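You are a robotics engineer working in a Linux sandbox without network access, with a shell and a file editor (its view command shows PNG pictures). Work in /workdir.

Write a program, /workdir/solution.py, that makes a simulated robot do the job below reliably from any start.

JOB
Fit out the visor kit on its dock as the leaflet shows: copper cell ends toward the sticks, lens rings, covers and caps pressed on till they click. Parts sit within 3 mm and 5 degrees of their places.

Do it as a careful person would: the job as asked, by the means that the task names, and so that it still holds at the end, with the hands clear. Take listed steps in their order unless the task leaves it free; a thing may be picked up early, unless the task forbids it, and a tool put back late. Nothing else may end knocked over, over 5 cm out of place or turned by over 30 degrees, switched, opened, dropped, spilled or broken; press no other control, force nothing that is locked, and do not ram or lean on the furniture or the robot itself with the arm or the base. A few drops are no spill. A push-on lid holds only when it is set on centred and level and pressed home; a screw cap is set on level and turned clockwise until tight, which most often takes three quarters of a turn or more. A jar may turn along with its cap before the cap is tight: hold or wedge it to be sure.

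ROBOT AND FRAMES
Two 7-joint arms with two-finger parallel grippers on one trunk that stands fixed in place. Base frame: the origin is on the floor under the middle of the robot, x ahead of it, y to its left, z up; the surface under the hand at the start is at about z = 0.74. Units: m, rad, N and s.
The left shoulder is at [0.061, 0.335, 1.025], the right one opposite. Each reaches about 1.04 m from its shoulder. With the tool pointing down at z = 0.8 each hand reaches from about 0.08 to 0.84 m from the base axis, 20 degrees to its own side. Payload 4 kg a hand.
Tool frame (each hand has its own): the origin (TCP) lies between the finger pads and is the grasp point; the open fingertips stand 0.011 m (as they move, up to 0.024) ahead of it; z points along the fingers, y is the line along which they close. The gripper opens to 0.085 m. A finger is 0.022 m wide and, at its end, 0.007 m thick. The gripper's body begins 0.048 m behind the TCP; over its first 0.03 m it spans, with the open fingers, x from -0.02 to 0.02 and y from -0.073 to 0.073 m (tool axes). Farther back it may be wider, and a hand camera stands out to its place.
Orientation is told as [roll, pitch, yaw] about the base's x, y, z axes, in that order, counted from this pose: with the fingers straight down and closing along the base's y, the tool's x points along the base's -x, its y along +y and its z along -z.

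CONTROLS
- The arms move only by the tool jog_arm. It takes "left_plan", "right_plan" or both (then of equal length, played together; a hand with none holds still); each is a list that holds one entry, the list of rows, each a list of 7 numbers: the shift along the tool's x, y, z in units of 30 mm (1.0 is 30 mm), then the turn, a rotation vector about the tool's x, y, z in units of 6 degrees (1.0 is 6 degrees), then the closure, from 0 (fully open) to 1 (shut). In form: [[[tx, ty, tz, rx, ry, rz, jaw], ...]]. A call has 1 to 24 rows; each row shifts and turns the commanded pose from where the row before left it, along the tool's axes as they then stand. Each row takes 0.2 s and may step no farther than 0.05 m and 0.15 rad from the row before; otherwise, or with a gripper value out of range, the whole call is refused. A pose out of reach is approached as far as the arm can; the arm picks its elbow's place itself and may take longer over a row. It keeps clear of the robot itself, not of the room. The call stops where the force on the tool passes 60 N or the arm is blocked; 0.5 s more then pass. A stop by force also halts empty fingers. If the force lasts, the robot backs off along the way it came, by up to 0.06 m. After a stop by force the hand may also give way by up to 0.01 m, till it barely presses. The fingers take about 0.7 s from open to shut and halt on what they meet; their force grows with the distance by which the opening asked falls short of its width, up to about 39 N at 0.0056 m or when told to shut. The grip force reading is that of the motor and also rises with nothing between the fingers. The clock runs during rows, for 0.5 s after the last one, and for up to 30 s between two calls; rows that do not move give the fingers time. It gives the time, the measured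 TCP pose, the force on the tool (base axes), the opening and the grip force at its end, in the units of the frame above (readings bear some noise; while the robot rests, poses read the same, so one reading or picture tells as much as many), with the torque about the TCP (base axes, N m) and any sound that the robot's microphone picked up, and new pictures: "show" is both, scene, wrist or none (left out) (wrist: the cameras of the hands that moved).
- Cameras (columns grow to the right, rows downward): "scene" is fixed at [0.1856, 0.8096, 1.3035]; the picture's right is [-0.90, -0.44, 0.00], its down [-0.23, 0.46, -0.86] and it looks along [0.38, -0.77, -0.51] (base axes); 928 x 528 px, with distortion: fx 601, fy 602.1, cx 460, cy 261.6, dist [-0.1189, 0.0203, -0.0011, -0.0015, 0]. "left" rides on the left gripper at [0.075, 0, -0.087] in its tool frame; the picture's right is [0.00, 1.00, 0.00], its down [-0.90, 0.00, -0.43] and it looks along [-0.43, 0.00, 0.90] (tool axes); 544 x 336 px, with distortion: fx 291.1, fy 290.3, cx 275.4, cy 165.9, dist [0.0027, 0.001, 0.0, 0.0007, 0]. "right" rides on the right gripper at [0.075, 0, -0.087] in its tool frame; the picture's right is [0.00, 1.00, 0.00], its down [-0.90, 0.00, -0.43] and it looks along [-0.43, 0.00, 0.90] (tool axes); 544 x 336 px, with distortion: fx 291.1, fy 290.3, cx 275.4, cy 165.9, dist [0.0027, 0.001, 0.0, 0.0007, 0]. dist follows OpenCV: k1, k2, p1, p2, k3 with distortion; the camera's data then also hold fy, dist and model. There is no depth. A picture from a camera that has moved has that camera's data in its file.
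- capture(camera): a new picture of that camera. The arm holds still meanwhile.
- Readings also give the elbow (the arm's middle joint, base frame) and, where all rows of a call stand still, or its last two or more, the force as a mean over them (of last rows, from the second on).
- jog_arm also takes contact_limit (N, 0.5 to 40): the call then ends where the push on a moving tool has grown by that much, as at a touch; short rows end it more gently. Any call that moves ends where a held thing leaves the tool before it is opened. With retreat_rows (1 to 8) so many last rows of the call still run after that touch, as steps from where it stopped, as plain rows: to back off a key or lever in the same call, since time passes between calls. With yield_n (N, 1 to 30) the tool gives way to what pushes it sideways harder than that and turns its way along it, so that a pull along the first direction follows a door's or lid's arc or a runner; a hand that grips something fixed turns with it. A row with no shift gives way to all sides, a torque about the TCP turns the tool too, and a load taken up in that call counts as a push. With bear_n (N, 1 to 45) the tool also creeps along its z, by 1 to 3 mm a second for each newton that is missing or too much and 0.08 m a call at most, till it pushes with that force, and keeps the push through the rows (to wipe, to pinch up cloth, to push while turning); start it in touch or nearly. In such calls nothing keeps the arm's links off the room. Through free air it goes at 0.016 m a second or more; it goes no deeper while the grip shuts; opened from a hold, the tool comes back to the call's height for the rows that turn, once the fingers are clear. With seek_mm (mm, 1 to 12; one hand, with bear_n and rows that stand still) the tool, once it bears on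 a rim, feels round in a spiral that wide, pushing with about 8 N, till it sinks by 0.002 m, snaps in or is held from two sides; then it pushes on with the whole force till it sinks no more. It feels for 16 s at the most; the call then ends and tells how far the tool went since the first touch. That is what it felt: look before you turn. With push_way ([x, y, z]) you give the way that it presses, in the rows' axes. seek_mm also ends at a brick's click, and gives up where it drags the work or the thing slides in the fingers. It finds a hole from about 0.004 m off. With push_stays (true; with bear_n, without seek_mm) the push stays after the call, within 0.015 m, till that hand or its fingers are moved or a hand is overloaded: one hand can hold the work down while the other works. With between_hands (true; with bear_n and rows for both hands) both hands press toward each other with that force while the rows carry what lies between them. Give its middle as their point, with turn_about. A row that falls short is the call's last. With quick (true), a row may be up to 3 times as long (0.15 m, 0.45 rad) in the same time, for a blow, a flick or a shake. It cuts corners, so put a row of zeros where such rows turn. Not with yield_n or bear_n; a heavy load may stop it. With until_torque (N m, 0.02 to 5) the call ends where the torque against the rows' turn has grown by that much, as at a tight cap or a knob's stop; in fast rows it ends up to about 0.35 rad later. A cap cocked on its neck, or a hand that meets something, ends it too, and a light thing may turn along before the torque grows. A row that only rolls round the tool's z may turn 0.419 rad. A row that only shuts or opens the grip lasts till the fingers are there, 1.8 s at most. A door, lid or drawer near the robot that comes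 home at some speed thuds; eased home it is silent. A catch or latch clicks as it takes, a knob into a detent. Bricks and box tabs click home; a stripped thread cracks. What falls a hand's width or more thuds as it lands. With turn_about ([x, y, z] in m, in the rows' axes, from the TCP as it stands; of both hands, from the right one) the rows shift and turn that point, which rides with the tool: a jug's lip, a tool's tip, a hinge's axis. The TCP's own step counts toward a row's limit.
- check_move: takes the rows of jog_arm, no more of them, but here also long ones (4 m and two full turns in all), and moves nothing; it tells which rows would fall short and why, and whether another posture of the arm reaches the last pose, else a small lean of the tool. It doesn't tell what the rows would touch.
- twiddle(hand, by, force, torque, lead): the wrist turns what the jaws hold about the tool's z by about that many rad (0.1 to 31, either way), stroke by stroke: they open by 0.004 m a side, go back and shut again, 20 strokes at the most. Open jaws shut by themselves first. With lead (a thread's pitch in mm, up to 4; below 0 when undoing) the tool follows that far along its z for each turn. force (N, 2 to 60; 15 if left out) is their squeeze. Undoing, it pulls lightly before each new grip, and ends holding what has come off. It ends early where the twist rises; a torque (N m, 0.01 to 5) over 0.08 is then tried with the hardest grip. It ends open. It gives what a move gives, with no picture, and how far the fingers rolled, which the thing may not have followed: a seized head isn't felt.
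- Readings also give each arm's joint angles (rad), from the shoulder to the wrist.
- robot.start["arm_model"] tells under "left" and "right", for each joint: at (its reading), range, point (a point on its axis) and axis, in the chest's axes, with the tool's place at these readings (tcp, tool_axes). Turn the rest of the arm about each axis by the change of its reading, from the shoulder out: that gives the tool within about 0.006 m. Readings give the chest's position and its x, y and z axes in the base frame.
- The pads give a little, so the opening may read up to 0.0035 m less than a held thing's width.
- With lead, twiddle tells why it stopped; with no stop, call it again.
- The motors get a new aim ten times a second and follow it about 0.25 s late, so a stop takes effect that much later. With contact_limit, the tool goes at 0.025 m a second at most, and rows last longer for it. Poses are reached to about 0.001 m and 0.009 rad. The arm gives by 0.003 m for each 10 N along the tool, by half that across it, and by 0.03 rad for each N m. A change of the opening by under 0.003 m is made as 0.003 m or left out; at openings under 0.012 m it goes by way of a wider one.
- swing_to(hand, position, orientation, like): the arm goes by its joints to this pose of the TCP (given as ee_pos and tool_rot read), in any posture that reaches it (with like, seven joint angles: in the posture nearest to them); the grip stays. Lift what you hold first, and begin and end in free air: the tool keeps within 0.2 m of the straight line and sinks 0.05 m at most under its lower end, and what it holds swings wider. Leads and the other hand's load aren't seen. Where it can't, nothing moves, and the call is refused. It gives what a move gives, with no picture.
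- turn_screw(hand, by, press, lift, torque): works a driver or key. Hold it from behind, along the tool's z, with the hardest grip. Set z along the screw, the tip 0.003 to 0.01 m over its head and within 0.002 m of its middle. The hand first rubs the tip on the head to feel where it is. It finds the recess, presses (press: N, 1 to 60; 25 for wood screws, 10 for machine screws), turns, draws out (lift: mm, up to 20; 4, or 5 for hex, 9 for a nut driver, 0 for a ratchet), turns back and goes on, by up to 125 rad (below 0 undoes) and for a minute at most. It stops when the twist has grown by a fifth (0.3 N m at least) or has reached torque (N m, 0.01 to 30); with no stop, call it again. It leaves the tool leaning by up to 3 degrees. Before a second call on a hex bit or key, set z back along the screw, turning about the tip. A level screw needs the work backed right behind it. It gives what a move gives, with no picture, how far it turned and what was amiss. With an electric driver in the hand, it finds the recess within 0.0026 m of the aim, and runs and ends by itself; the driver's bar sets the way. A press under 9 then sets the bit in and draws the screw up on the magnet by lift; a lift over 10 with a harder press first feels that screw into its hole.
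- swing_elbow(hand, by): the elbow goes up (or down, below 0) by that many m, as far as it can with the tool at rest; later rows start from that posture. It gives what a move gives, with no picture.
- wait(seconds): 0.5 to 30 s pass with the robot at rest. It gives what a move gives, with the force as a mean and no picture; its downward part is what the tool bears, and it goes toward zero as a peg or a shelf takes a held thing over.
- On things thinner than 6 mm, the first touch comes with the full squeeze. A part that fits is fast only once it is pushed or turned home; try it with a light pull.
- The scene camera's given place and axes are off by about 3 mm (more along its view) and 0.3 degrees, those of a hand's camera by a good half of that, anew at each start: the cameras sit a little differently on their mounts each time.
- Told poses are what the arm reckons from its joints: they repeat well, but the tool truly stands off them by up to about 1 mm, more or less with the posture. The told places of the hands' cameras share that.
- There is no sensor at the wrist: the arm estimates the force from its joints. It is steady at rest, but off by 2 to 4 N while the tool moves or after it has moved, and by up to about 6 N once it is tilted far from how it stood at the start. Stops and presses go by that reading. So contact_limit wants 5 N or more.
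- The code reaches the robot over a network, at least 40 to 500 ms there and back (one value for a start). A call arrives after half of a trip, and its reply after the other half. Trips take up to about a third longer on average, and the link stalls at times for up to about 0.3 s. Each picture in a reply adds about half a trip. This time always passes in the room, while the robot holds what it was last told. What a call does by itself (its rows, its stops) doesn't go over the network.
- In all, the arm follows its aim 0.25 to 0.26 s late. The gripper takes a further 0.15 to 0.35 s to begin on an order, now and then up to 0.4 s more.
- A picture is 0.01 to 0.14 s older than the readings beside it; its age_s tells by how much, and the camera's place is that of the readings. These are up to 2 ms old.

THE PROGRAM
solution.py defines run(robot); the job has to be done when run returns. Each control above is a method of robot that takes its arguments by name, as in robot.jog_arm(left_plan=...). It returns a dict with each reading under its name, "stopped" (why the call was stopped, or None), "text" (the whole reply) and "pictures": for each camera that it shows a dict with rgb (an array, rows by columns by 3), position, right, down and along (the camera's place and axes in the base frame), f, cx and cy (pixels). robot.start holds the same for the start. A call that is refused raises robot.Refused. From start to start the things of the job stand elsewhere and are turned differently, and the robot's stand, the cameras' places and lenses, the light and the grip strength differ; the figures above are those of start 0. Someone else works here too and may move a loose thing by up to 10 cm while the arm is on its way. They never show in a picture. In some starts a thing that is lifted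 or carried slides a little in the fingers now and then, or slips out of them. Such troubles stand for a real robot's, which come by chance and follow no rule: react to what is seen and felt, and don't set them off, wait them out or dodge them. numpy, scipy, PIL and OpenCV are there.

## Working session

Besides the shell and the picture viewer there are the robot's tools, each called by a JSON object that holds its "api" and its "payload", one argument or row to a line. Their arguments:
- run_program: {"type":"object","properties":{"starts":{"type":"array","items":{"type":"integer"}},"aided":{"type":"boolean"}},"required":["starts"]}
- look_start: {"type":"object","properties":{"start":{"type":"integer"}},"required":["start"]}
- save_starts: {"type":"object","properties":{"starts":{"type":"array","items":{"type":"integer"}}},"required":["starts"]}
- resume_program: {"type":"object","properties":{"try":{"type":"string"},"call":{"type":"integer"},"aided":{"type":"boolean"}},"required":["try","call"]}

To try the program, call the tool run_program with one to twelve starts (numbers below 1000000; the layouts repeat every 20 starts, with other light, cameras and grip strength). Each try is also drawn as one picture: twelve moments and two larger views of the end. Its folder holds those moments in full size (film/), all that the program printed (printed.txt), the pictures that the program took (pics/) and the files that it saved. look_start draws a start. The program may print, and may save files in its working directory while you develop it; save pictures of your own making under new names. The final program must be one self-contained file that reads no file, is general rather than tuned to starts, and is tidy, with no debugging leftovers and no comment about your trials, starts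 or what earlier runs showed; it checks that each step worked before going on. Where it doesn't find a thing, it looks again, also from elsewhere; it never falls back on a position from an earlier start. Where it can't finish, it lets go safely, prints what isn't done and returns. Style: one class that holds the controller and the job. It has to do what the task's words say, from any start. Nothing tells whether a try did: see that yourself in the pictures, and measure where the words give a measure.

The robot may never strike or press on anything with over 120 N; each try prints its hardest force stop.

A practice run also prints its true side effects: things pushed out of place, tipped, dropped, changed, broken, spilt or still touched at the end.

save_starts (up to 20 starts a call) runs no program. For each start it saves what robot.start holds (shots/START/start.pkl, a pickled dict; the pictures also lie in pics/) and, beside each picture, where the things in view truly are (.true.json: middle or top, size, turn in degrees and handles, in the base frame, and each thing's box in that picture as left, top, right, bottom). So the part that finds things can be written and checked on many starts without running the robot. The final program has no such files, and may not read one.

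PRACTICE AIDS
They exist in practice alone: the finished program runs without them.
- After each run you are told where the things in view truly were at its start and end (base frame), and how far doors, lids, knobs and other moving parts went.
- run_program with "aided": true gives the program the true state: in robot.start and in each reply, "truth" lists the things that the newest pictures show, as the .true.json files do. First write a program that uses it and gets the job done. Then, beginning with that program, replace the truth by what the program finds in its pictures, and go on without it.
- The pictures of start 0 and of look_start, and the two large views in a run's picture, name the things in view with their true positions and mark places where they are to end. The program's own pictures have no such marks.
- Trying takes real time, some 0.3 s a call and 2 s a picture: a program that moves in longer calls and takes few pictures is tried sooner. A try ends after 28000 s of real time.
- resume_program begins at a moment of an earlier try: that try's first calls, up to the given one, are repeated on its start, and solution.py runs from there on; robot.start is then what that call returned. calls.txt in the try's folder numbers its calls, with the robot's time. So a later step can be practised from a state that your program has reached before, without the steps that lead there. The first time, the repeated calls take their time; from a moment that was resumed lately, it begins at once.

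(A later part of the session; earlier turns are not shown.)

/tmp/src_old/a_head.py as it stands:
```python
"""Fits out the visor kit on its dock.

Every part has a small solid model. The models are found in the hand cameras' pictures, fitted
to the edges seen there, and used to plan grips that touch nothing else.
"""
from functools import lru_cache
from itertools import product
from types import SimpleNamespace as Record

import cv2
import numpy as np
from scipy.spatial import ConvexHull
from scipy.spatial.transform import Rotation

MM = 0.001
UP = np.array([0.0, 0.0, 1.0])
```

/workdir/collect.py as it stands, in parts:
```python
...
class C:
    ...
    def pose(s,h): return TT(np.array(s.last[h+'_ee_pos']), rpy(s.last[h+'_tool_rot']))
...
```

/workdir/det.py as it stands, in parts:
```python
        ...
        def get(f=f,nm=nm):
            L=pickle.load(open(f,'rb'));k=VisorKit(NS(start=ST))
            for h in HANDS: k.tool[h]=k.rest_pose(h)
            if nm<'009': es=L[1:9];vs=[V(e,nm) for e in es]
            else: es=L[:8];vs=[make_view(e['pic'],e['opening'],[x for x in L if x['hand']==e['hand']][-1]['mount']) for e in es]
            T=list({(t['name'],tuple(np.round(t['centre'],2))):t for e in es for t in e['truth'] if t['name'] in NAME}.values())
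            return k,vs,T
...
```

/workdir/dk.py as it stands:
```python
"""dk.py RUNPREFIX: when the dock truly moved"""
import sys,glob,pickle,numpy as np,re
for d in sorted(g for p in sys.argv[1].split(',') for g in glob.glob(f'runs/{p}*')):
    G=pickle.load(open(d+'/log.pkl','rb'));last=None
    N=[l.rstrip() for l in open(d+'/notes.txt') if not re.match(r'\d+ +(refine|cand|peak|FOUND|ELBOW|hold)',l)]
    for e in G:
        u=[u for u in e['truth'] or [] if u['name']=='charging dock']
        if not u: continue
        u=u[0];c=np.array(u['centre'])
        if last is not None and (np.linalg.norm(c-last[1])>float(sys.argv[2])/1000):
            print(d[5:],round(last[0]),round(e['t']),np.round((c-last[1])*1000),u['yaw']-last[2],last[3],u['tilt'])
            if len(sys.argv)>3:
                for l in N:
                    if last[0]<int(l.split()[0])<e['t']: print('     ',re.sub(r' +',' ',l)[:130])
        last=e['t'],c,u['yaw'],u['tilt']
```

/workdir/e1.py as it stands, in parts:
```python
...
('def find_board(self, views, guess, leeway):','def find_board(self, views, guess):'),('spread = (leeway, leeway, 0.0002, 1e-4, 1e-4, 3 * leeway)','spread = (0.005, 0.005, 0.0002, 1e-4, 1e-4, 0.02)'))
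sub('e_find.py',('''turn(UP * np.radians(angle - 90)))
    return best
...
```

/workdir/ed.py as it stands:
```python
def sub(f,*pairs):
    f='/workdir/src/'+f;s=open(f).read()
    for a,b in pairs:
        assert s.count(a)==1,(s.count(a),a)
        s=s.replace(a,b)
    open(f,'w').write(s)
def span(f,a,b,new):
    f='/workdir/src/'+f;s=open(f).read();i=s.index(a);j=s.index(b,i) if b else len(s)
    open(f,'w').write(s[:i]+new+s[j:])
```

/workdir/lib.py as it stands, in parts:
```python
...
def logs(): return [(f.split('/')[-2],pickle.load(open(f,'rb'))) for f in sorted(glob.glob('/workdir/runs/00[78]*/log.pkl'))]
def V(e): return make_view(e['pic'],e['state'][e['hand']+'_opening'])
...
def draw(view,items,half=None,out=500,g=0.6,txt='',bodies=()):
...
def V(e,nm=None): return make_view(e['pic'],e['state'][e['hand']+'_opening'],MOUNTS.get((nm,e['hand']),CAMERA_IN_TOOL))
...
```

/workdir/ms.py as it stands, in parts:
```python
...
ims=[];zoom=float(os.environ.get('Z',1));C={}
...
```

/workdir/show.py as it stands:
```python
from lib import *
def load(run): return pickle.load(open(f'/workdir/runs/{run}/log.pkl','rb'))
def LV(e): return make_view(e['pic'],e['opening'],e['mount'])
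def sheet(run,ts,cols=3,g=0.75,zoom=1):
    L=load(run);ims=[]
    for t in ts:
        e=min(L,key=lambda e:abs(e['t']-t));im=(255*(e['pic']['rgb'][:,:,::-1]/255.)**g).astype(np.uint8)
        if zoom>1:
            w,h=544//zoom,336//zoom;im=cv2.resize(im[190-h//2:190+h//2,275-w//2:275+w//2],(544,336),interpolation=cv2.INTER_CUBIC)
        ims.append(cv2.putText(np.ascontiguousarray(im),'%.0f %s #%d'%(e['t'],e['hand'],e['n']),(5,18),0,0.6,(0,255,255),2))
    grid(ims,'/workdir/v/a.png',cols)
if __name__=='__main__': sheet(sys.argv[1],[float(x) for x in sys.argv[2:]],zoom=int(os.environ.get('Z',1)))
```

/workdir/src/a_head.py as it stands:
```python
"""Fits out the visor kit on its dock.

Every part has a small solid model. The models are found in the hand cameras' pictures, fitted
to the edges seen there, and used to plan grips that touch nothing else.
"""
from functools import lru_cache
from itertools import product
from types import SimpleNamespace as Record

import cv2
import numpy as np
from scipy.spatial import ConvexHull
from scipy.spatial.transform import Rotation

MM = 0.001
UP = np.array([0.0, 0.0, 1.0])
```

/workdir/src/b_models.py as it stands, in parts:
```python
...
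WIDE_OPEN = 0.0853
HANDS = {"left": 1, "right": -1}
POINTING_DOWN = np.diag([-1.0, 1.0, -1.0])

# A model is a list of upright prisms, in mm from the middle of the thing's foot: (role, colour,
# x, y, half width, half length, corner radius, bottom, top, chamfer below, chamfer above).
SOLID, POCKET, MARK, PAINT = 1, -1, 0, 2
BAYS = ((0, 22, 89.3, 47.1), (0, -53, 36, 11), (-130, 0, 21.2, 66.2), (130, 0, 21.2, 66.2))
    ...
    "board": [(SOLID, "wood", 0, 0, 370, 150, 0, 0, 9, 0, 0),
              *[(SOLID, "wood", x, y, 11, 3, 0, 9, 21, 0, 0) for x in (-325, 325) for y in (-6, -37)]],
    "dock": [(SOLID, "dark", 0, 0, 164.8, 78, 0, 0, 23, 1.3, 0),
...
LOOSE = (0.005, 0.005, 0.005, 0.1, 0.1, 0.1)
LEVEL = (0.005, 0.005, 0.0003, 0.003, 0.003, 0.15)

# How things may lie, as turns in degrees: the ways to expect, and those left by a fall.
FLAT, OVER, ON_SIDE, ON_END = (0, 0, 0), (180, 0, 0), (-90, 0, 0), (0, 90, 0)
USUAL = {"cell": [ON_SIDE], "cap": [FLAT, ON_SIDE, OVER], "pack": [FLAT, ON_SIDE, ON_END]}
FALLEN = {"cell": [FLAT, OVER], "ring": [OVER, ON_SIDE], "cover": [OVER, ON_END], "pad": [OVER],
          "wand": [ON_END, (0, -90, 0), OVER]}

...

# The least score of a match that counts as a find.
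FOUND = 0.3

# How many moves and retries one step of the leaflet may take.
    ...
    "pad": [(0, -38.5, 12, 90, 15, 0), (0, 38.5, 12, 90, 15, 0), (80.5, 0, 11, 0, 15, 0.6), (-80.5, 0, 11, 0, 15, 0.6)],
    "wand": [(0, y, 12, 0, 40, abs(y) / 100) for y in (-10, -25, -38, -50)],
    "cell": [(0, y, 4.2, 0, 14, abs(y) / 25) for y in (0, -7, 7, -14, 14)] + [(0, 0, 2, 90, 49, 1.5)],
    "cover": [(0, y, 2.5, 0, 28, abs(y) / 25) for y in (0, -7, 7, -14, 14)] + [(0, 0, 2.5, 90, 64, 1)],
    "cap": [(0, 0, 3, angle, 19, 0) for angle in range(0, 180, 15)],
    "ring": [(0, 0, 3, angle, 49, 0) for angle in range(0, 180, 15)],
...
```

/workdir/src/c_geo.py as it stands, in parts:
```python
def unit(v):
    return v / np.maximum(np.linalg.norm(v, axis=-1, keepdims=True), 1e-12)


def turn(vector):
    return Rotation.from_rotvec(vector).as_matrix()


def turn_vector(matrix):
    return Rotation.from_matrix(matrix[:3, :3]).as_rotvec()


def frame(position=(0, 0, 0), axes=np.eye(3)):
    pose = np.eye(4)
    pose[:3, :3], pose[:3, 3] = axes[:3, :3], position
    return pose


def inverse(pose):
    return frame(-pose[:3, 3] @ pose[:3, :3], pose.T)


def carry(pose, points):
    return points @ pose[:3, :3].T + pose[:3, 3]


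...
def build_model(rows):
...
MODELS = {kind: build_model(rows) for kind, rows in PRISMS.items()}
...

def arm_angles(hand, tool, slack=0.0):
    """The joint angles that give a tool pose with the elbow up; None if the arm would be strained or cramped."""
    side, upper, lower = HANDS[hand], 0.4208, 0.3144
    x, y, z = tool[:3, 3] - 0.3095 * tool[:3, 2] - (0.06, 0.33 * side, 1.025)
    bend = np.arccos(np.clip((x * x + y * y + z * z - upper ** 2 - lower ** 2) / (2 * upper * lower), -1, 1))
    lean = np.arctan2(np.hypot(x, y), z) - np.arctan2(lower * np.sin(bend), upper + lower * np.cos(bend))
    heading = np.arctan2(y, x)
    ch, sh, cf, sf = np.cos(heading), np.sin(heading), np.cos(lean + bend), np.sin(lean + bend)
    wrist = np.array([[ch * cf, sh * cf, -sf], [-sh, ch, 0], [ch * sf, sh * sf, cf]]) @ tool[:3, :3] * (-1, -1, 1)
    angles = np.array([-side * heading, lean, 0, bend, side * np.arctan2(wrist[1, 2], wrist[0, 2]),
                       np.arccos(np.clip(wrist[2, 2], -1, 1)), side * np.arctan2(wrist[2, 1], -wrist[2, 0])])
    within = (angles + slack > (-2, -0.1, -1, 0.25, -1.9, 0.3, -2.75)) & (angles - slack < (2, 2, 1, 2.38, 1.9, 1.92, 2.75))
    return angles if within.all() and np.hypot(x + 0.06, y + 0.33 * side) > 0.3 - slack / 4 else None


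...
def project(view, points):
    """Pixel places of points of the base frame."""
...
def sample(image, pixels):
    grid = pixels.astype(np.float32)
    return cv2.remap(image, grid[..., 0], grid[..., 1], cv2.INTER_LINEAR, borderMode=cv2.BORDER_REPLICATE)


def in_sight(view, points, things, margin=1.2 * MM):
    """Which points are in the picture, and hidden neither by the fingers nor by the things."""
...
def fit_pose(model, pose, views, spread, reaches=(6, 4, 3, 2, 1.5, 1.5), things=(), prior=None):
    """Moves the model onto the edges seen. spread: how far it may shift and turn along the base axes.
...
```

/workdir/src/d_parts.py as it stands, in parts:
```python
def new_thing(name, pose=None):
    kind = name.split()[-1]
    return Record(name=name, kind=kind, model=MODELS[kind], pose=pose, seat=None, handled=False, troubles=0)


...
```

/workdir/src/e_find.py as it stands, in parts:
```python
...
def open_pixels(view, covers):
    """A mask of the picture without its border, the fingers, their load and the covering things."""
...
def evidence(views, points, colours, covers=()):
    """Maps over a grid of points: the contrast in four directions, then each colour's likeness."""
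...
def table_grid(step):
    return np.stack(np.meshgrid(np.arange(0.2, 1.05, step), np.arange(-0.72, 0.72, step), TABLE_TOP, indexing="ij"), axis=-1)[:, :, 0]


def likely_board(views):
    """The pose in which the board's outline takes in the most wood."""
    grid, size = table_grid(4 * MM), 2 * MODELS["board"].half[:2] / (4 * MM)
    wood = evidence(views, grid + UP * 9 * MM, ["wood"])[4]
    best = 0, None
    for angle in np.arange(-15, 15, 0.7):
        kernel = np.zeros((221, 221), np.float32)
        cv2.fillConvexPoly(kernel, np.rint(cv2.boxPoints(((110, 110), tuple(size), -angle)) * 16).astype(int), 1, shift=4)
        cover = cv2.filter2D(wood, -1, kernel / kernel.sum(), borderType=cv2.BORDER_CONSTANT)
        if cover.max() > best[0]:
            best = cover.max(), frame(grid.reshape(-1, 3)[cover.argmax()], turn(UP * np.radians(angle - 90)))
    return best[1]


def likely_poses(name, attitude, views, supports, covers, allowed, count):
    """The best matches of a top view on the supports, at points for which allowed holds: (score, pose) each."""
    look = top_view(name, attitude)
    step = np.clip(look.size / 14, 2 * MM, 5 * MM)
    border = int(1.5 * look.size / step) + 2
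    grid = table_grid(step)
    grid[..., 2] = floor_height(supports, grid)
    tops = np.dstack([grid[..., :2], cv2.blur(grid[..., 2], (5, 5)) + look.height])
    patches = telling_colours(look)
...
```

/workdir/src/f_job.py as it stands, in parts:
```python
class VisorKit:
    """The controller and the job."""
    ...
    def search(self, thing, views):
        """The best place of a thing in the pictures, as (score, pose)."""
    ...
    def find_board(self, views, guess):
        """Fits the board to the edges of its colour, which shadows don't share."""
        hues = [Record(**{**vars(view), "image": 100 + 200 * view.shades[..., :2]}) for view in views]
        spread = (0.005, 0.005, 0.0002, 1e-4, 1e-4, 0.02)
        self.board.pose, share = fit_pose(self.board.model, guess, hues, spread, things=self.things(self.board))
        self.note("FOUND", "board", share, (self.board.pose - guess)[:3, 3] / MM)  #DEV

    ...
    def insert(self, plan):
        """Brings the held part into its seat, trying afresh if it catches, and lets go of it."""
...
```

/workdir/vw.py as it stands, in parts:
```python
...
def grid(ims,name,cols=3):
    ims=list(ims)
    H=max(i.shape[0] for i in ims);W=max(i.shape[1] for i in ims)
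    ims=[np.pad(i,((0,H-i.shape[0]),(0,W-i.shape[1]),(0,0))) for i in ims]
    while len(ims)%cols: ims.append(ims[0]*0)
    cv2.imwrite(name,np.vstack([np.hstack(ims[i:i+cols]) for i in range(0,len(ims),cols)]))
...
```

```bash
cd /workdir
cp -r src src_v17
cat > cr.py <<'EOF'
from show import *
rows=[(SOLID,"wood",side,y,half,3,0,0,top,0,0) for y in (-15.5,15.5) for side,half,top in ((0,11,5.2),(-9.25,1.75,12),(9.25,1.75,12))]
M=build_model(rows);MODELS['cradle']=M;ims=[]
for d in sorted(glob.glob('/workdir/runs/017*')):
    L=load(d.split('/')[-1]);out=[]
    for a,b in zip(L,L[1:]):
        if a['hand']!=b['hand'] or b['t']-a['t']>3 or not b['things']: continue
        T=[new_thing(n,p) for n,p in b['things']]
        for x in (-.325,.325):
            p=T[0].pose@frame((x,-.0215,.009));vs=[LV(a),LV(b)] if np.linalg.norm(np.array(b['pic']['position'])-p[:3,3])<.22 else None
            if not vs or in_sight(vs[1],carry(p,M.edges[:,:3]),[]).mean()<.8: continue
            q,s=fit_pose(M,p,vs,(.002,.002,.0003,.003,.003,.01),things=T[1:]);out.append('%d%s %s %.2f'%(b['t'],'LR'[x>0],((inverse(p)@q)[:2,3]/MM).round(1),s))
            if len(out)==1: ims.append(draw(vs[1],[(M,q)],out=300,txt=d[-2:]+' %.2f'%s))
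    print(d[-2:],*out[:6],sep=' | ')
grid(ims,'/workdir/v/a.png',4)
EOF
python3 cr.py
```

```text
23 | 380R [-0.1  0.5] 0.53 | 795L [ 0.8 -0.3] 0.59 | 862L [2.  0.2] 0.56
25 | 302L [-0.7 -1.1] 0.60 | 303L [-0.8 -1.2] 0.50 | 367R [ 0.5 -0.7] 0.48 | 521L [-0.5 -0.6] 0.48 | 779R [-0.2 -0.2] 0.51
28 | 410R [ 1.2 -0.4] 0.49 | 585R [1.4 0.2] 0.47 | 628R [1.4 0.1] 0.45
30 | 436R [ 0.9 -0.4] 0.02 | 841R [ 0.4 -0.2] 0.05 | 911R [0.4 2.2] 0.06
32 | 351L [-0.5 -0.5] 0.59 | 412R [ 1.3 -0. ] 0.62 | 534R [ 1.3 -0.4] 0.54 | 586R [ 1.3 -0.4] 0.53 | 635R [ 0.9 -0.2] 0.53 | 689R [1.3 0.1] 0.57
34 | 538L [ 0.6 -0.7] 0.51 | 613R [ 0.6 -0.4] 0.51
36 | 436R [ 0.2 -1. ] 0.53 | 496L [-0.1 -2.1] 0.67 | 764L [ 0.3 -0.9] 0.54
38 | 315L [-0.8 -0.2] 0.53 | 380R [ 0.5 -0.9] 0.51
```

View /workdir/v/a.png

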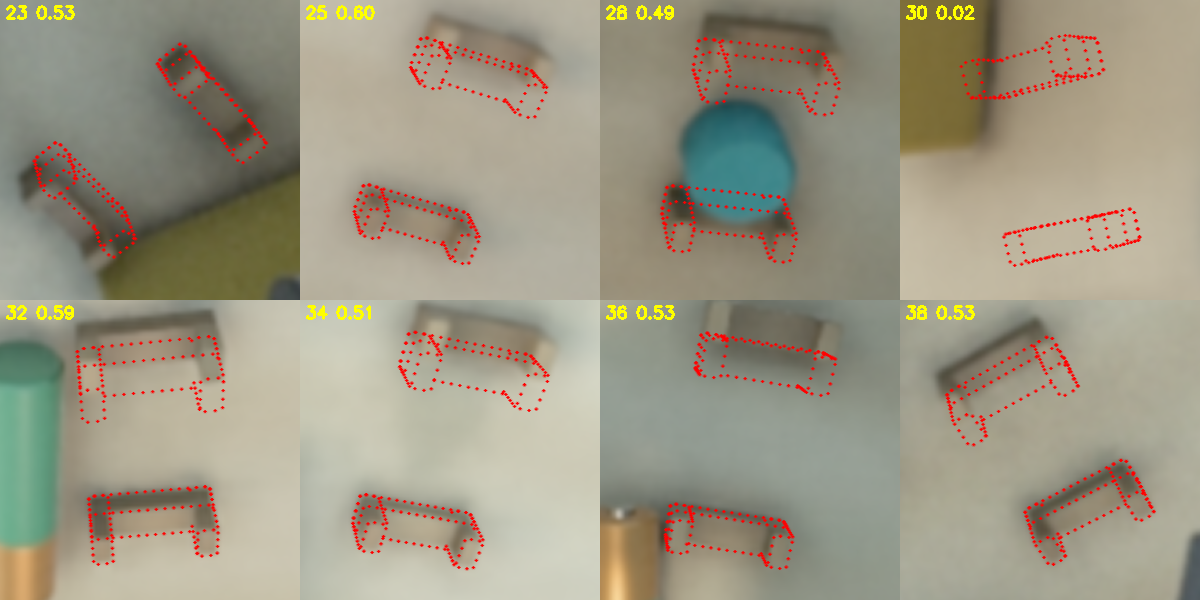

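```bash
cd /workdir && cat > cr2.py <<'EOF'
from show import *
ims=[]
import det
for nm,L in logs():
    vs=[V(e,nm) for e in L[1:9]]
    k=VisorKit.__new__(VisorKit);B=likely_board(vs)
    g=np.stack(np.meshgrid(np.arange(.08,-.12,-.001),np.arange(-.38,.38,.001),[.012],indexing='ij'),-1)[:,:,0][...,[1,0,2]]
    P=carry(B,g);acc=0;W=1e-6
    for v in vs:
        px=project(v,P);w=sample(open_pixels(v,[]),px)*unit(v.pose[:3,3]-P)[...,2].clip(0)**12
        acc=acc+sample(v.image,px)*w[...,None];W=W+w
    im=(acc/W[...,None])[:,:,::-1];im=np.hstack([im[:,:150],im[:,-150:]]);im=np.clip(im*200/np.percentile(im,90),0,255).astype(np.uint8)
    ims.append(cv2.putText(np.ascontiguousarray(im),nm[9:],(5,18),0,0.6,(0,0,255),2))
grid(ims,'/workdir/v/a.png',5)
EOF
sed -i '/^import det/d' cr2.py; python3 cr2.py
```

```text
(no output)
```

View /workdir/v/a.png

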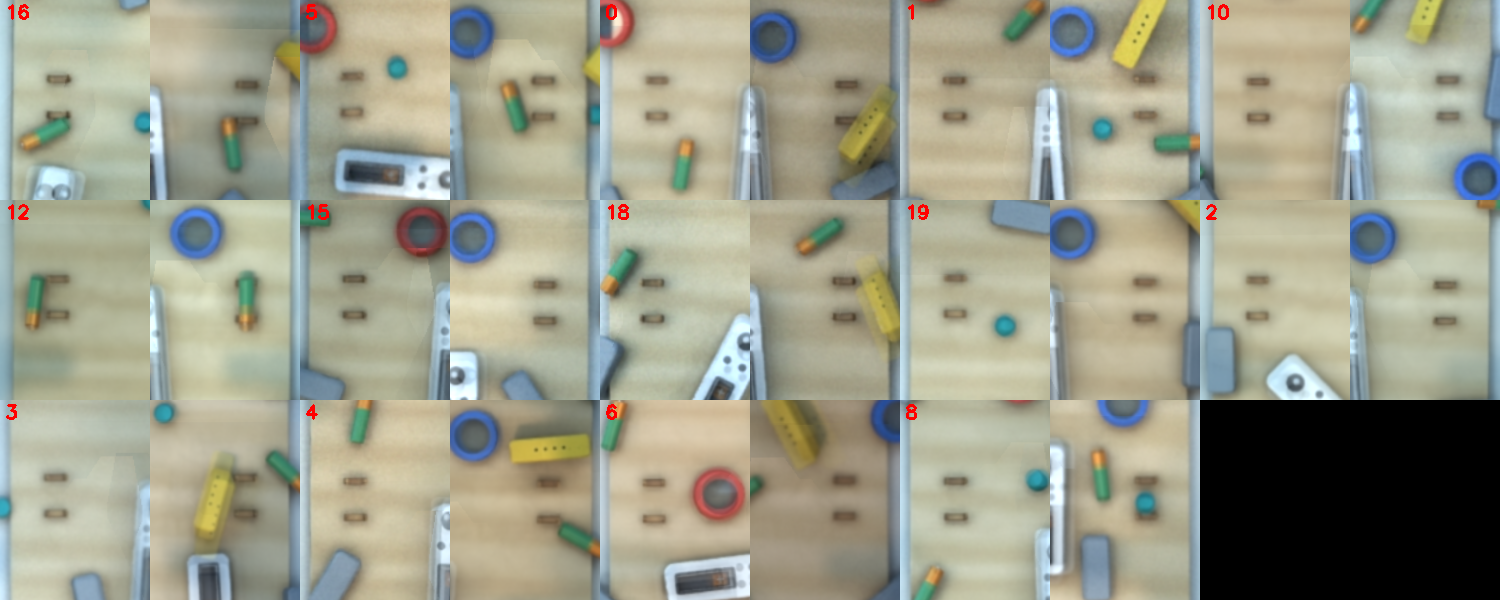

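```bash
cd /workdir && grep -h "FOUND board" runs/017*/notes.txt; cat > bd.py <<'EOF'
from show import *
ims=[]
for d in sorted(glob.glob('/workdir/runs/017*')):
    L=load(d.split('/')[-1]);vs=[LV(e) for e in L[:8]]
    for v,e in zip(vs,L): v.pose=v.tool@[x for x in L if x['hand']==e['hand']][-1]['mount']
    P=table_grid(.003)+UP*.009;w=evidence(vs,P,['wood'])[4]
    B=L[9]['things'][0][1];u=[u for e in L[:8] for u in e['truth'] if 'board' in u['name']][0]
    print(d[-2:],(B[:2,3]-u['centre'][:2]).round(3)*1000,np.degrees(turn_vector(B))[2].round(1),u['yaw'])
    ims.append(cv2.putText(np.ascontiguousarray(np.dstack([(w[::-1,::-1]*255).astype(np.uint8)]*3)),d[-2:],(5,18),0,0.6,(0,0,255),2))
grid(ims,'/workdir/v/a.png',3)
EOF
python3 bd.py
```

```text
42 FOUND board 0.52 [-0.58 -3.16 -0.08]
40 FOUND board 0.63 [-0.7  -2.07  0.07]
38 FOUND board 0.69 [ 4.23  0.63 -0.19]
38 FOUND board 0.12 [-3.57 -0.44 -0.02]
42 FOUND board 0.57 [-0.41 -1.56 -0.12]
45 FOUND board 0.43 [-0.34  2.06 -0.06]
43 FOUND board 0.55 [ 5.06 -2.39 -0.1 ]
39 FOUND board 0.49 [0.5  1.79 0.03]
23 [-1.  1.] -90.1 -90.0
25 [ 0. -1.] -90.6 -91.0
28 [-1.  1.] -89.5 -89.0
30 [52.  2.] -88.7 -90.0
32 [-0.  0.] -90.1 -90.0
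34 [-0.  0.] -89.9 -90.0
36 [ 1. -0.] -90.2 -90.0
38 [ 0. -0.] -89.9 -90.0
```

View /workdir/v/a.png

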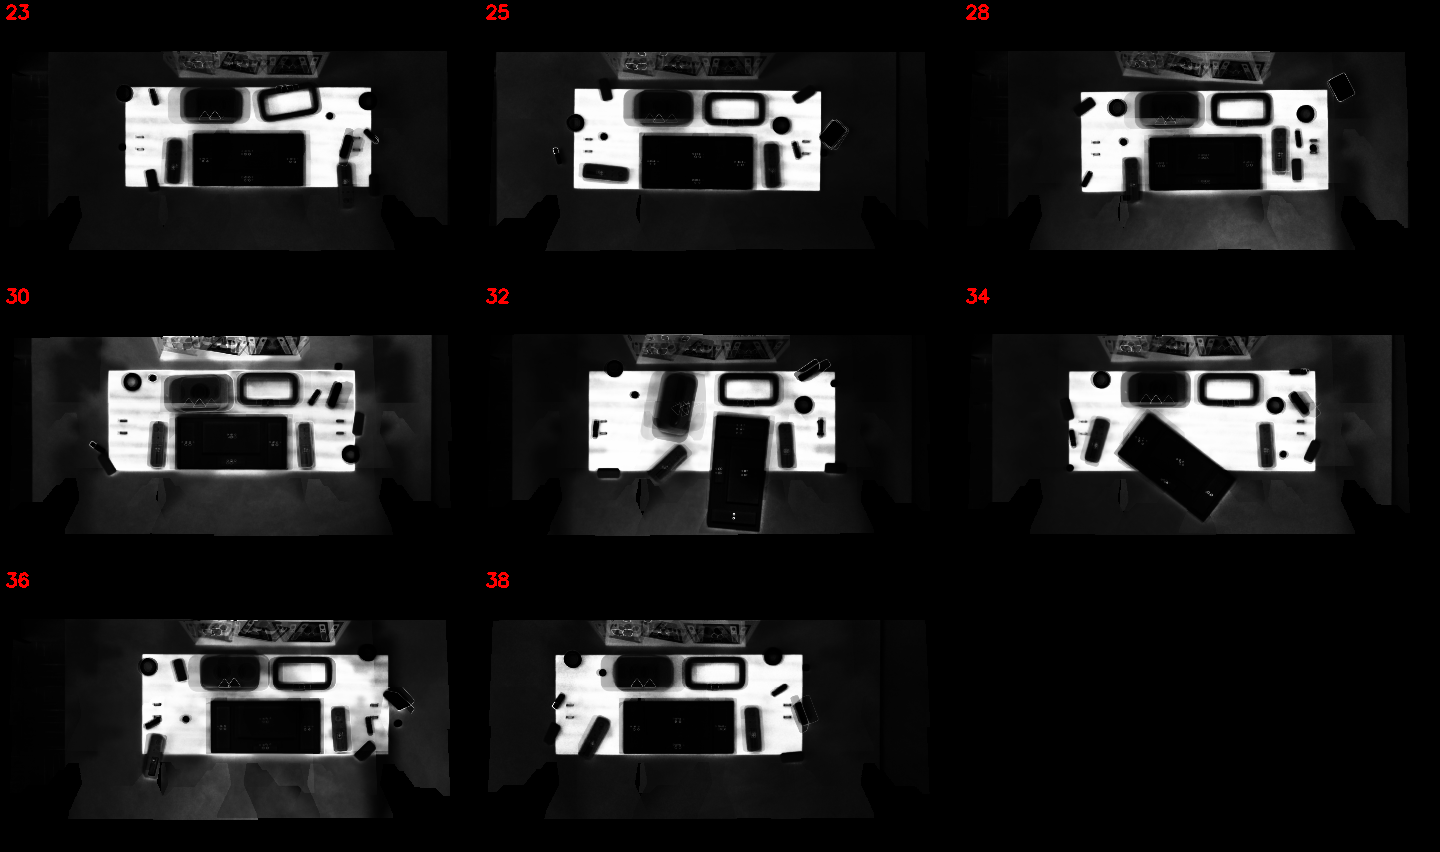

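```bash
cd /workdir && cat > cr.py <<'EOF'
from show import *
S=[]
for d in sorted(glob.glob('/workdir/runs/017*')):
    if d.endswith('30'): continue
    L=load(d.split('/')[-1]);n=0
    for a,b in zip(L,L[1:]):
        if a['hand']!=b['hand'] or b['t']-a['t']>3 or not b['things']: continue
        T=[new_thing(n_,p) for n_,p in b['things']]
        for x in (-.325,.325):
            p=T[0].pose@frame((x,-.018,.009))
            if np.linalg.norm(np.array(b['pic']['position'])-p[:3,3])>.22 or n>2: continue
            vs=[LV(a),LV(b)]
            if in_sight(vs[1],carry(p,np.array([[0,.02,0],[0,-.02,0]])),[]).all(): S.append((d[-2:],p,vs,T[1:]));n+=1
def model(q): return build_model([(SOLID,"wood",side,y,half,q[1],0,0,top,0,0) for y in (-q[0],q[0]) for side,half,top in ((0,q[2],q[3]),(q[4]-q[2],q[4],q[5]),(q[2]-q[4],q[4],q[5]))])
def ev(q):
    M=model(q);R=[fit_pose(M,p,vs,(.002,.002,.0003,.003,.003,.01),things=T) for _,p,vs,T in S];return np.mean([r[1] for r in R]),R
q=np.array([18,3,11,5.2,1.75,12.]);best=ev(q)[0]
for step in (.8,.4):
    for i in range(6):
        for s in (1,-1):
            while True:
                r=q.copy();r[i]+=s*step;e=ev(r)[0]
                if e<=best: break
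                q,best=r,e
print(q,best);M=model(q);R=ev(q)[1]
print(np.array([np.r_[(inverse(s[1])@r[0])[:2,3]/MM,r[1]] for s,r in zip(S,R)]).T)
grid([draw(s[2][1],[(M,r[0])],out=300,txt=s[0]+' %.2f'%r[1]) for s,r in list(zip(S,R))[::2][:8]],'/workdir/v/a.png',4)
EOF
OMP_NUM_THREADS=1 python3 cr.py
```

```text
[18.    3.   11.    4.8   1.75 11.2 ] 0.8116411
[[-0.38  1.18  2.15 -0.8  -0.67  0.44  1.24  1.46  1.38 -0.5   1.37  1.39  0.65  0.47  0.29 -0.05  0.25 -0.72  0.55]
 [-0.44 -1.34 -0.84 -2.1  -2.22 -1.49 -1.32 -0.95 -0.85 -1.52 -1.09 -1.5  -1.69 -1.32 -1.44 -2.96 -2.01 -1.21 -2.02]
 [ 0.72  0.88  0.85  0.82  0.83  0.75  0.81  0.79  0.78  0.9   0.81  0.76  0.84  0.78  0.78  0.85  0.86  0.82  0.81]]
```

View /workdir/v/a.png

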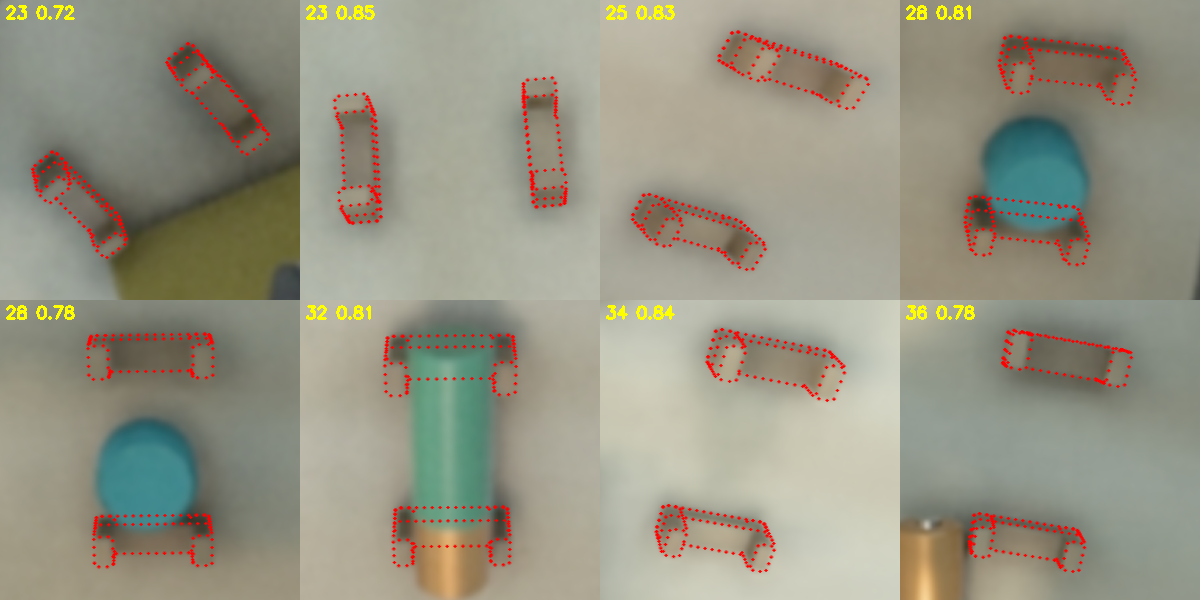

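```bash
cd /workdir && cat > /tmp/p1.py <<'EOF'
import sys;sys.path.insert(0,'/workdir')
from ed import *
sub('a_head.py',('HANDS = {"left": 1, "right": -1}\n','HANDS = {"left": 1, "right": -1}\nOTHER_HAND = {"left": "right", "right": "left"}\nSHOULDERS = {hand: np.array([0.06, 0.33 * side, 1.025]) for hand, side in HANDS.items()}\nWRIST_TO_TOOL = 0.3095\nELBOW_RADIUS = 0.065\n'))
sub('b_models.py',
('''              *[(SOLID, "wood", x, y, 11, 3, 0, 9, 21, 0, 0) for x in (-325, 325) for y in (-6, -37)]],''',
'''              *[(SOLID, "wood", x + side, y, half, 3, 0, 9, top, 0, 0) for x in (-325, 325) for y in (-1.6, -37.6)
                for side, half, top in ((0, 11, 13.9), (-9.25, 1.75, 20.5), (9.25, 1.75, 20.5))]],'''),
('''LEVEL = (0.005, 0.005, 0.0003, 0.003, 0.003, 0.15)
''','''LEVEL = (0.005, 0.005, 0.0003, 0.003, 0.003, 0.15)
SEATED = (0.002, 0.002, 0.001, 0.01, 0.01, 0.02)

# The same along the tool's axes, for a part that sits as it was gripped and for one that has slid.
GRIPPED = (0.002, 0.0003, 0.0006, 0.01, 0.02, 0.02)
SLID = (0.004, 0.0003, 0.003, 0.02, 0.15, 0.03)
'''),
('''    "wand": [(0, y, 12, 0, 40, abs(y) / 100) for y in (-10, -25, -38, -50)],''',
'''    "wand": [(0, y, 12, 0, 40, abs(y) / 100) for y in (-10, -25, -38, -50)] + [(0, -14, 21, 0, 21, 4)],'''),
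('''    "cap": [(0, 0, 3, angle, 19, 0) for angle in range(0, 180, 15)],''',
'''    "cap": [(side * np.sin(np.radians(angle)), -side * np.cos(np.radians(angle)), 3, angle, 19, abs(side) / 4)
            for angle in range(0, 180, 15) for side in (0, -4, 4)],'''),
('''# The least score of a match that counts as a find.
FOUND = 0.3
''','''# The least score of a match that counts as a find, and the least that needs no further search.
FOUND, SURE = 0.3, 0.55
'''))
sub('c_geo.py',
('''    x, y, z = tool[:3, 3] - 0.3095 * tool[:3, 2] - (0.06, 0.33 * side, 1.025)
''','''    x, y, z = wrist_of(tool) - SHOULDERS[hand]
'''),
('np.hypot(x + 0.06, y + 0.33 * side) > 0.3 - slack / 4','np.hypot(*wrist_of(tool)[:2]) > 0.3 - slack / 4'),
('''def arm_angles(hand''','''def wrist_of(tool):
    return tool[:3, 3] - WRIST_TO_TOOL * tool[:3, 2]


def arm_angles(hand'''))
span('e_find.py','def likely_board(views):','def likely_poses(','''def likely_board(views):
    """The pose in which the board's outline has the most wood just inside it and the least just outside."""
    step = 4 * MM
    grid, size = table_grid(step), 2 * MODELS["board"].half[:2] / step
    wood = evidence(views, grid + UP * 9 * MM, ["wood"])[4]
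    best = -np.inf, None
    for angle in np.arange(-15, 15, 0.5):
        kernel = np.zeros((231, 231), np.float32)
        for grow, value in ((6, -1), (0, 1), (-8, 0)):
            corners = cv2.boxPoints(((115, 115), tuple(size - 1 + grow), -angle))
            cv2.fillConvexPoly(kernel, np.rint(corners * 16).astype(int), value, shift=4)
        contrast = cv2.filter2D(wood, -1, kernel, borderType=cv2.BORDER_CONSTANT)
        if contrast.max() > best[0]:
            best = contrast.max(), frame(grid.reshape(-1, 3)[contrast.argmax()], turn(UP * np.radians(angle - 90)))
    return best[1]


''')
EOF
python3 /tmp/p1.py; cat > bd.py <<'EOF'
from show import *
class R: start={f'{h}_{k}':[0,0,0] for h in HANDS for k in('ee_pos','tool_rot')}
VisorKit.note=lambda s,*a: setattr(s,'last',a)
A=[(nm,[V(e,nm) for e in L[1:9]],L[1:9]) for nm,L in logs()]
for d in sorted(glob.glob('/workdir/runs/017*')):
    L=load(d.split('/')[-1]);vs=[LV(e) for e in L[:8]]
    for v,e in zip(vs,L): v.pose=v.tool@[x for x in L if x['hand']==e['hand']][-1]['mount']
    A.append((d[-11:],vs,L[:8]))
for nm,vs,L in A:
    k=VisorKit(R);g=likely_board(vs);k.find_board(vs,g);B=k.board.pose
    u=[u for e in L for u in e.get('truth') or e['state']['truth'] if 'board' in u['name']][0]
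    print(nm[-7:],(g[:2,3]-u['centre'][:2]).round(3)*1000,(B[:2,3]-u['centre'][:2]).round(3)*1000,(np.degrees(turn_vector(B))[2]-u['yaw']).round(1),round(k.last[2],2),end=' | ')
EOF
OMP_NUM_THREADS=1 python3 bd.py; cat sim.py det.py
```

```text
start16 [0. 2.] [-0. -2.] -0.1 0.53 | _start5 [-3. -3.] [-1. -0.] 0.5 0.45 | _start0 [0. 2.] [-1.  1.] 0.0 0.5 | _start1 [-3. -1.] [-0. -0.] -0.5 0.58 | start10 [0. 2.] [ 1. -0.] -0.2 0.51 | start12 [0. 2.] [ 1. -1.] 0.0 0.4 | start15 [0. 0.] [0. 1.] -0.1 0.62 | start18 [ 0. -2.] [0. 0.] -0.1 0.49 | start19 [-2. -2.] [ 0. -2.] 0.1 0.55 | _start2 [0. 1.] [-1.  2.] 0.2 0.43 | _start3 [-4.  0.] [ 1. -0.] -0.4 0.41 | _start4 [1. 2.] [1. 0.] -0.2 0.46 | _start6 [ 0. -2.] [ 0. -1.] -0.1 0.54 | _start8 [-1.  0.] [0. 0.] -0.6 0.6 | start23 [0. 4.] [-1.  1.] -0.1 0.52 | start25 [1. 1.] [ 0. -1.] 0.4 0.63 | start28 [-5.  0.] [-1.  1.] -0.5 0.69 | start30 [56.  2.] [52.  2.] 1.3 0.12 | start32 [0. 2.] [-0.  0.] -0.1 0.57 | start34 [ 0. -2.] [-0.  0.] 0.1 0.43 | start36 [-4.  2.] [ 1. -0.] -0.2 0.55 | start38 [ 0. -2.] [ 0. -0.] 0.1 0.49 | """kinematic dry run of the job on cached surveys:  sim.py HALF|names [SEED=n moves parts at random]"""
from det import *
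import det
C={**pickle.load(open('cache0.pkl','rb')),**pickle.load(open('cache1.pkl','rb'))}
SEED=int(os.environ.get('SEED',0))
class Sim(VisorKit):
    def note(s,*a):
        if a[0]=='TROUBLE': s.out.append('!'+str(a[1]))
        if det.VERB: print(*[round(float(x),2) if isinstance(x,(float,np.floating)) else x for x in a])
    def report(s,*a): pass
    def follow(s,hand,poses,**o):
        for p in poses:
            if arm_angles(hand,p,0.15) is None: s.out.append('?reach');break
        s.tool[hand]=poses[-1] if 'contact_limit' not in o or len(poses)<2 else poses[-2]
        if o.get('bear_n')==6: s.tool[hand]=shifted(s.tool[hand],-UP*.003)
        if o.get('bear_n',0)>30 and s.cur!='cell': s.clicked=True
        s.state[hand+'_opening']=max(s.jaws[hand],s.width);return ''
    def look(s,hand): return None
    def relocate(s,part,views): return True
    def check_hold(s,v): pass
    def refit_host(s,h,v): pass
    def survey(s): pass
    def inspect(s,part):
        hand=min(HANDS,key=lambda n:np.linalg.norm(s.tool[n][:3,3]-middle_of(part)));s.set_jaws(hand,WIDE_OPEN)
        s.view_from(hand,s.lookout(hand,s.tool[hand],0.015)[::-1]);return part.pose,True
    def pick_up(s,part,p):
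        s.width=p.width;s.cur=part.kind
        if p.cost>3 or not p.seat: s.out.append('%s%s %s %.1f %d/%d'%(part.name,'' if p.seat else '*',p.hand[0],p.cost,np.degrees(tilt_of(-(part.pose@p.grip)[:3,2])),np.degrees(tilt_of(-(p.goal@p.grip)[:3,2]))))
        super().pick_up(part,p)
def kit(nm):
    k=Sim(NS(start=dict(ST),Refused=KeyError));k.out=[];k.width=0;things,T=C[nm];free=[k.board,k.dock,*k.parts]
    for h in HANDS: k.tool[h]=k.rest_pose(h)
    for n,p in things: [t for t in free if t.name==n and t.pose is None][0].pose=p
    k.furnish()
    for th in k.parts:
        t=min([t for t in T if NAME[t['name']]==th.name],key=lambda t:np.linalg.norm(t['centre']-middle_of(th)))
        if th.kind=='cap':
            R=turn([np.pi*(t['tilt']>150),0,0])
            if abs(t['tilt']-90)<30:
                e=carry(inverse(k.board.pose),np.array(t['centre']))[:2];R=k.board.pose[:3,:3]@(turn([0,np.pi/2,0]) if abs(e[0])>.37 else turn([np.pi/2*(1-2*(SEED%2)),0,0]))
            th.pose=k.resting_poses(th,frame(t['centre'],R)@frame(-th.model.middle))[0]
    rng=np.random.default_rng(SEED*100+int(nm.split('start')[1]))
    for th in k.parts if SEED>1 else ():
        for _ in range(30 if th.model.half.max()<.07 else 0):
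            p=shifted(spun(th,th.pose,UP*rng.uniform(-.6,.6)),np.r_[rng.uniform(-.07,.07,2),0]);p=k.resting_poses(th,p)[0]
            if middle_of(th,p)[0]<.84 and middle_of(th,p)[2]<middle_of(th)[2]+.012 and distance_to(k.things(th,k.board)+k.room[1:],carry(p,th.model.edges[:,:3])).min()>.01 and k.is_vacant(middle_of(th,p),.02): th.pose=p;break
    return k
if __name__=='__main__':
  import io,contextlib
  for i,nm in enumerate(sorted(C)):
    if (sys.argv[1] in('0','1') and i%2==int(sys.argv[1])) or nm in sys.argv[1:]:
        k=kit(nm);t0=time.time();globals()['ATTEMPTS']=7
        for name,*_ in STEPS:
            with contextlib.redirect_stdout(sys.stdout if det.VERB else io.StringIO()): k.fit(name)
        try: k.withdraw()
        except RuntimeError as e: k.out.append(str(e))
        o=[x for j,x in enumerate(k.out) if j==0 or x!=k.out[j-1]]
        print(nm[1:3]+nm[9:].rjust(3),round(time.time()-t0),'; '.join(o)[:330],[s.name for s in k.seats if not s.done] or '',flush=True)
from show import *
from types import SimpleNamespace as NS
NAME={'charging dock':'dock','trial visor':'visor','face pad':'pad','control wand':'wand','battery cell':'cell','cell cover':'cover','stick cap':'cap','red lens ring':'red ring','blue lens ring':'blue ring','power pack':'pack','visor kit board':'board'}
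VERB=int(os.environ.get('VERB',0));SC={}
def note(s,*a):
    if a[0]=='FOUND': SC.setdefault(a[1],[]).append(a[2])
    if VERB: print(*[round(float(x),2) if isinstance(x,(float,np.floating)) else x for x in a])
VisorKit.note=note
ST=logs()[0][1][0]['state']
def surveys():
    for f in sorted(glob.glob('runs/00[78]*/log.pkl')+glob.glob('runs/012*/log.pkl')):
        nm=f.split('/')[1]
        def get(f=f,nm=nm):
            L=pickle.load(open(f,'rb'));k=VisorKit(NS(start=ST))
            for h in HANDS: k.tool[h]=k.rest_pose(h)
            if nm<'009': es=L[1:9];vs=[V(e,nm) for e in es]
            else: es=L[:8];vs=[make_view(e['pic'],e['opening'],[x for x in L if x['hand']==e['hand']][-1]['mount']) for e in es]
            T=list({(t['name'],tuple(np.round(t['centre'],2))):t for e in es for t in e['truth'] if t['name'] in NAME}.values())
            return k,vs,T
        yield nm,get
def compare(k,T):
    out=[];seen={}
    for th in [k.board,k.dock,*sorted(k.parts,key=lambda part:(part.kind=="cover",-part.model.half.max()))]:
        i=seen[th.name]=seen.get(th.name,-1)+1;sc=SC[th.name][i]
        if th.pose is None: out.append(f'!{th.name} none');continue
        t=min([t for t in T if NAME[t['name']]==th.name],key=lambda t:np.linalg.norm(t['centre']-middle_of(th)))
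        d=(middle_of(th)-t['centre'])/MM;P=th.pose[:3,:3]@(turn([np.pi/2,0,0]) if th.kind=='cell' else np.eye(3))
        tl=np.degrees(tilt_of(P[:,2]));yaw=np.degrees(np.arctan2(-P[0,1],P[1,1]));per={'cover':180,'pack':180,'cell':180 if t['tilt']>90 else 360}.get(th.kind,360)
        dy=0 if th.kind in('cap','ring') else (yaw-t['yaw']+per/2)%per-per/2
        bad=np.linalg.norm(d)>3.3 or abs(dy)>3 or (abs(tl-t['tilt'])>3 and th.kind!='cell') or sc<.4 and th is not k.board
        if bad: out.append('%s %.2f d%s yaw%.0f tilt %.0f/%d'%(th.name,sc,np.round(d).astype(int),dy,tl,t['tilt']))
    return out
if __name__=='__main__':
  for i,(nm,get) in enumerate(surveys()):
    if (sys.argv[1] in('0','1') and i%2==int(sys.argv[1])) or nm in sys.argv[1:]:
        k,vs,T=get();t0=time.time();SC.clear();k.find_board(vs,likely_board(vs));k.find_all(vs);print(nm,round(time.time()-t0),'; '.join(compare(k,T)),flush=True)Traceback (most recent call last):
  File "/tmp/p1.py", line 3, in <module>
    sub('a_head.py',('HANDS = {"left": 1, "right": -1}\n','HANDS = {"left": 1, "right": -1}\nOTHER_HAND = {"left": "right", "right": "left"}\nSHOULDERS = {hand: np.array([0.06, 0.33 * side, 1.025]) for hand, side in HANDS.items()}\nWRIST_TO_TOOL = 0.3095\nELBOW_RADIUS = 0.065\n'))
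    ~~~^^^^^^^^^^^^^^^^^^^^^^^^^^^^^^^^^^^^^^^^^^^^^^^^^^^^^^^^^^^^^^^^^^^^^^^^^^^^^^^^^^^^^^^^^^^^^^^^^^^^^^^^^^^^^^^^^^^^^^^^^^^^^^^^^^^^^^^^^^^^^^^^^^^^^^^^^^^^^^^^^^^^^^^^^^^^^^^^^^^^^^^^^^^^^^^^^^^^^^^^^^^^^^^^^^^^^^^^^^^^^^^^^^^^^^^^^^^^^^^^^^^^^^^^^^^^^^^^^^^^^^^^^^^^^^^^^^
  File "/workdir/ed.py", line 4, in sub
    assert s.count(a)==1,(s.count(a),a)
           ^^^^^^^^^^^^^
AssertionError: (0, 'HANDS = {"left": 1, "right": -1}\n')
```

```bash
cd /workdir && grep -n "^HANDS\|^MM\|^UP" src/*.py; sed -i "s/^sub('a_head.py',/sub('b_models.py',/" /tmp/p1.py && python3 /tmp/p1.py && OMP_NUM_THREADS=1 python3 bd.py
```

```text
src/a_head.py:15:MM = 0.001
src/a_head.py:16:UP = np.array([0.0, 0.0, 1.0])
src/b_models.py:3:HANDS = {"left": 1, "right": -1}
start16 [0. 2.] [-0. -1.] -0.1 0.46 | _start5 [-3.  1.] [-1. -0.] 0.5 0.42 | _start0 [0. 2.] [-1.  1.] 0.0 0.48 | _start1 [-3. -1.] [-0. -0.] -0.5 0.55 | start10 [0. 2.] [ 1. -0.] -0.2 0.55 | start12 [0. 2.] [ 1. -0.] 0.1 0.49 | start15 [0. 0.] [0. 1.] -0.1 0.61 | start18 [ 0. -2.] [0. 0.] -0.1 0.48 | start19 [ 2. -2.] [ 0. -2.] 0.1 0.56 | _start2 [0. 1.] [-1.  2.] 0.2 0.45 | _start3 [-4.  0.] [ 0. -0.] -0.3 0.39 | _start4 [1. 2.] [1. 1.] -0.2 0.43 | _start6 [ 0. -2.] [ 0. -1.] -0.1 0.56 | _start8 [-1.  0.] [0. 0.] -0.6 0.59 | start23 [0. 0.] [-1.  1.] -0.1 0.54 | start25 [1. 1.] [ 0. -1.] 0.4 0.6 | start28 [-1.  0.] [-1.  1.] -0.5 0.67 | start30 [0. 2.] [1. 1.] -0.0 0.52 | start32 [0. 2.] [-0.  0.] -0.1 0.57 | start34 [ 0. -2.] [-0.  0.] 0.1 0.46 | start36 [-16.   2.] [-17.  -1.] -3.3 0.24 | start38 [ 0. -2.] [ 0. -0.] 0.0 0.48 | 
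```

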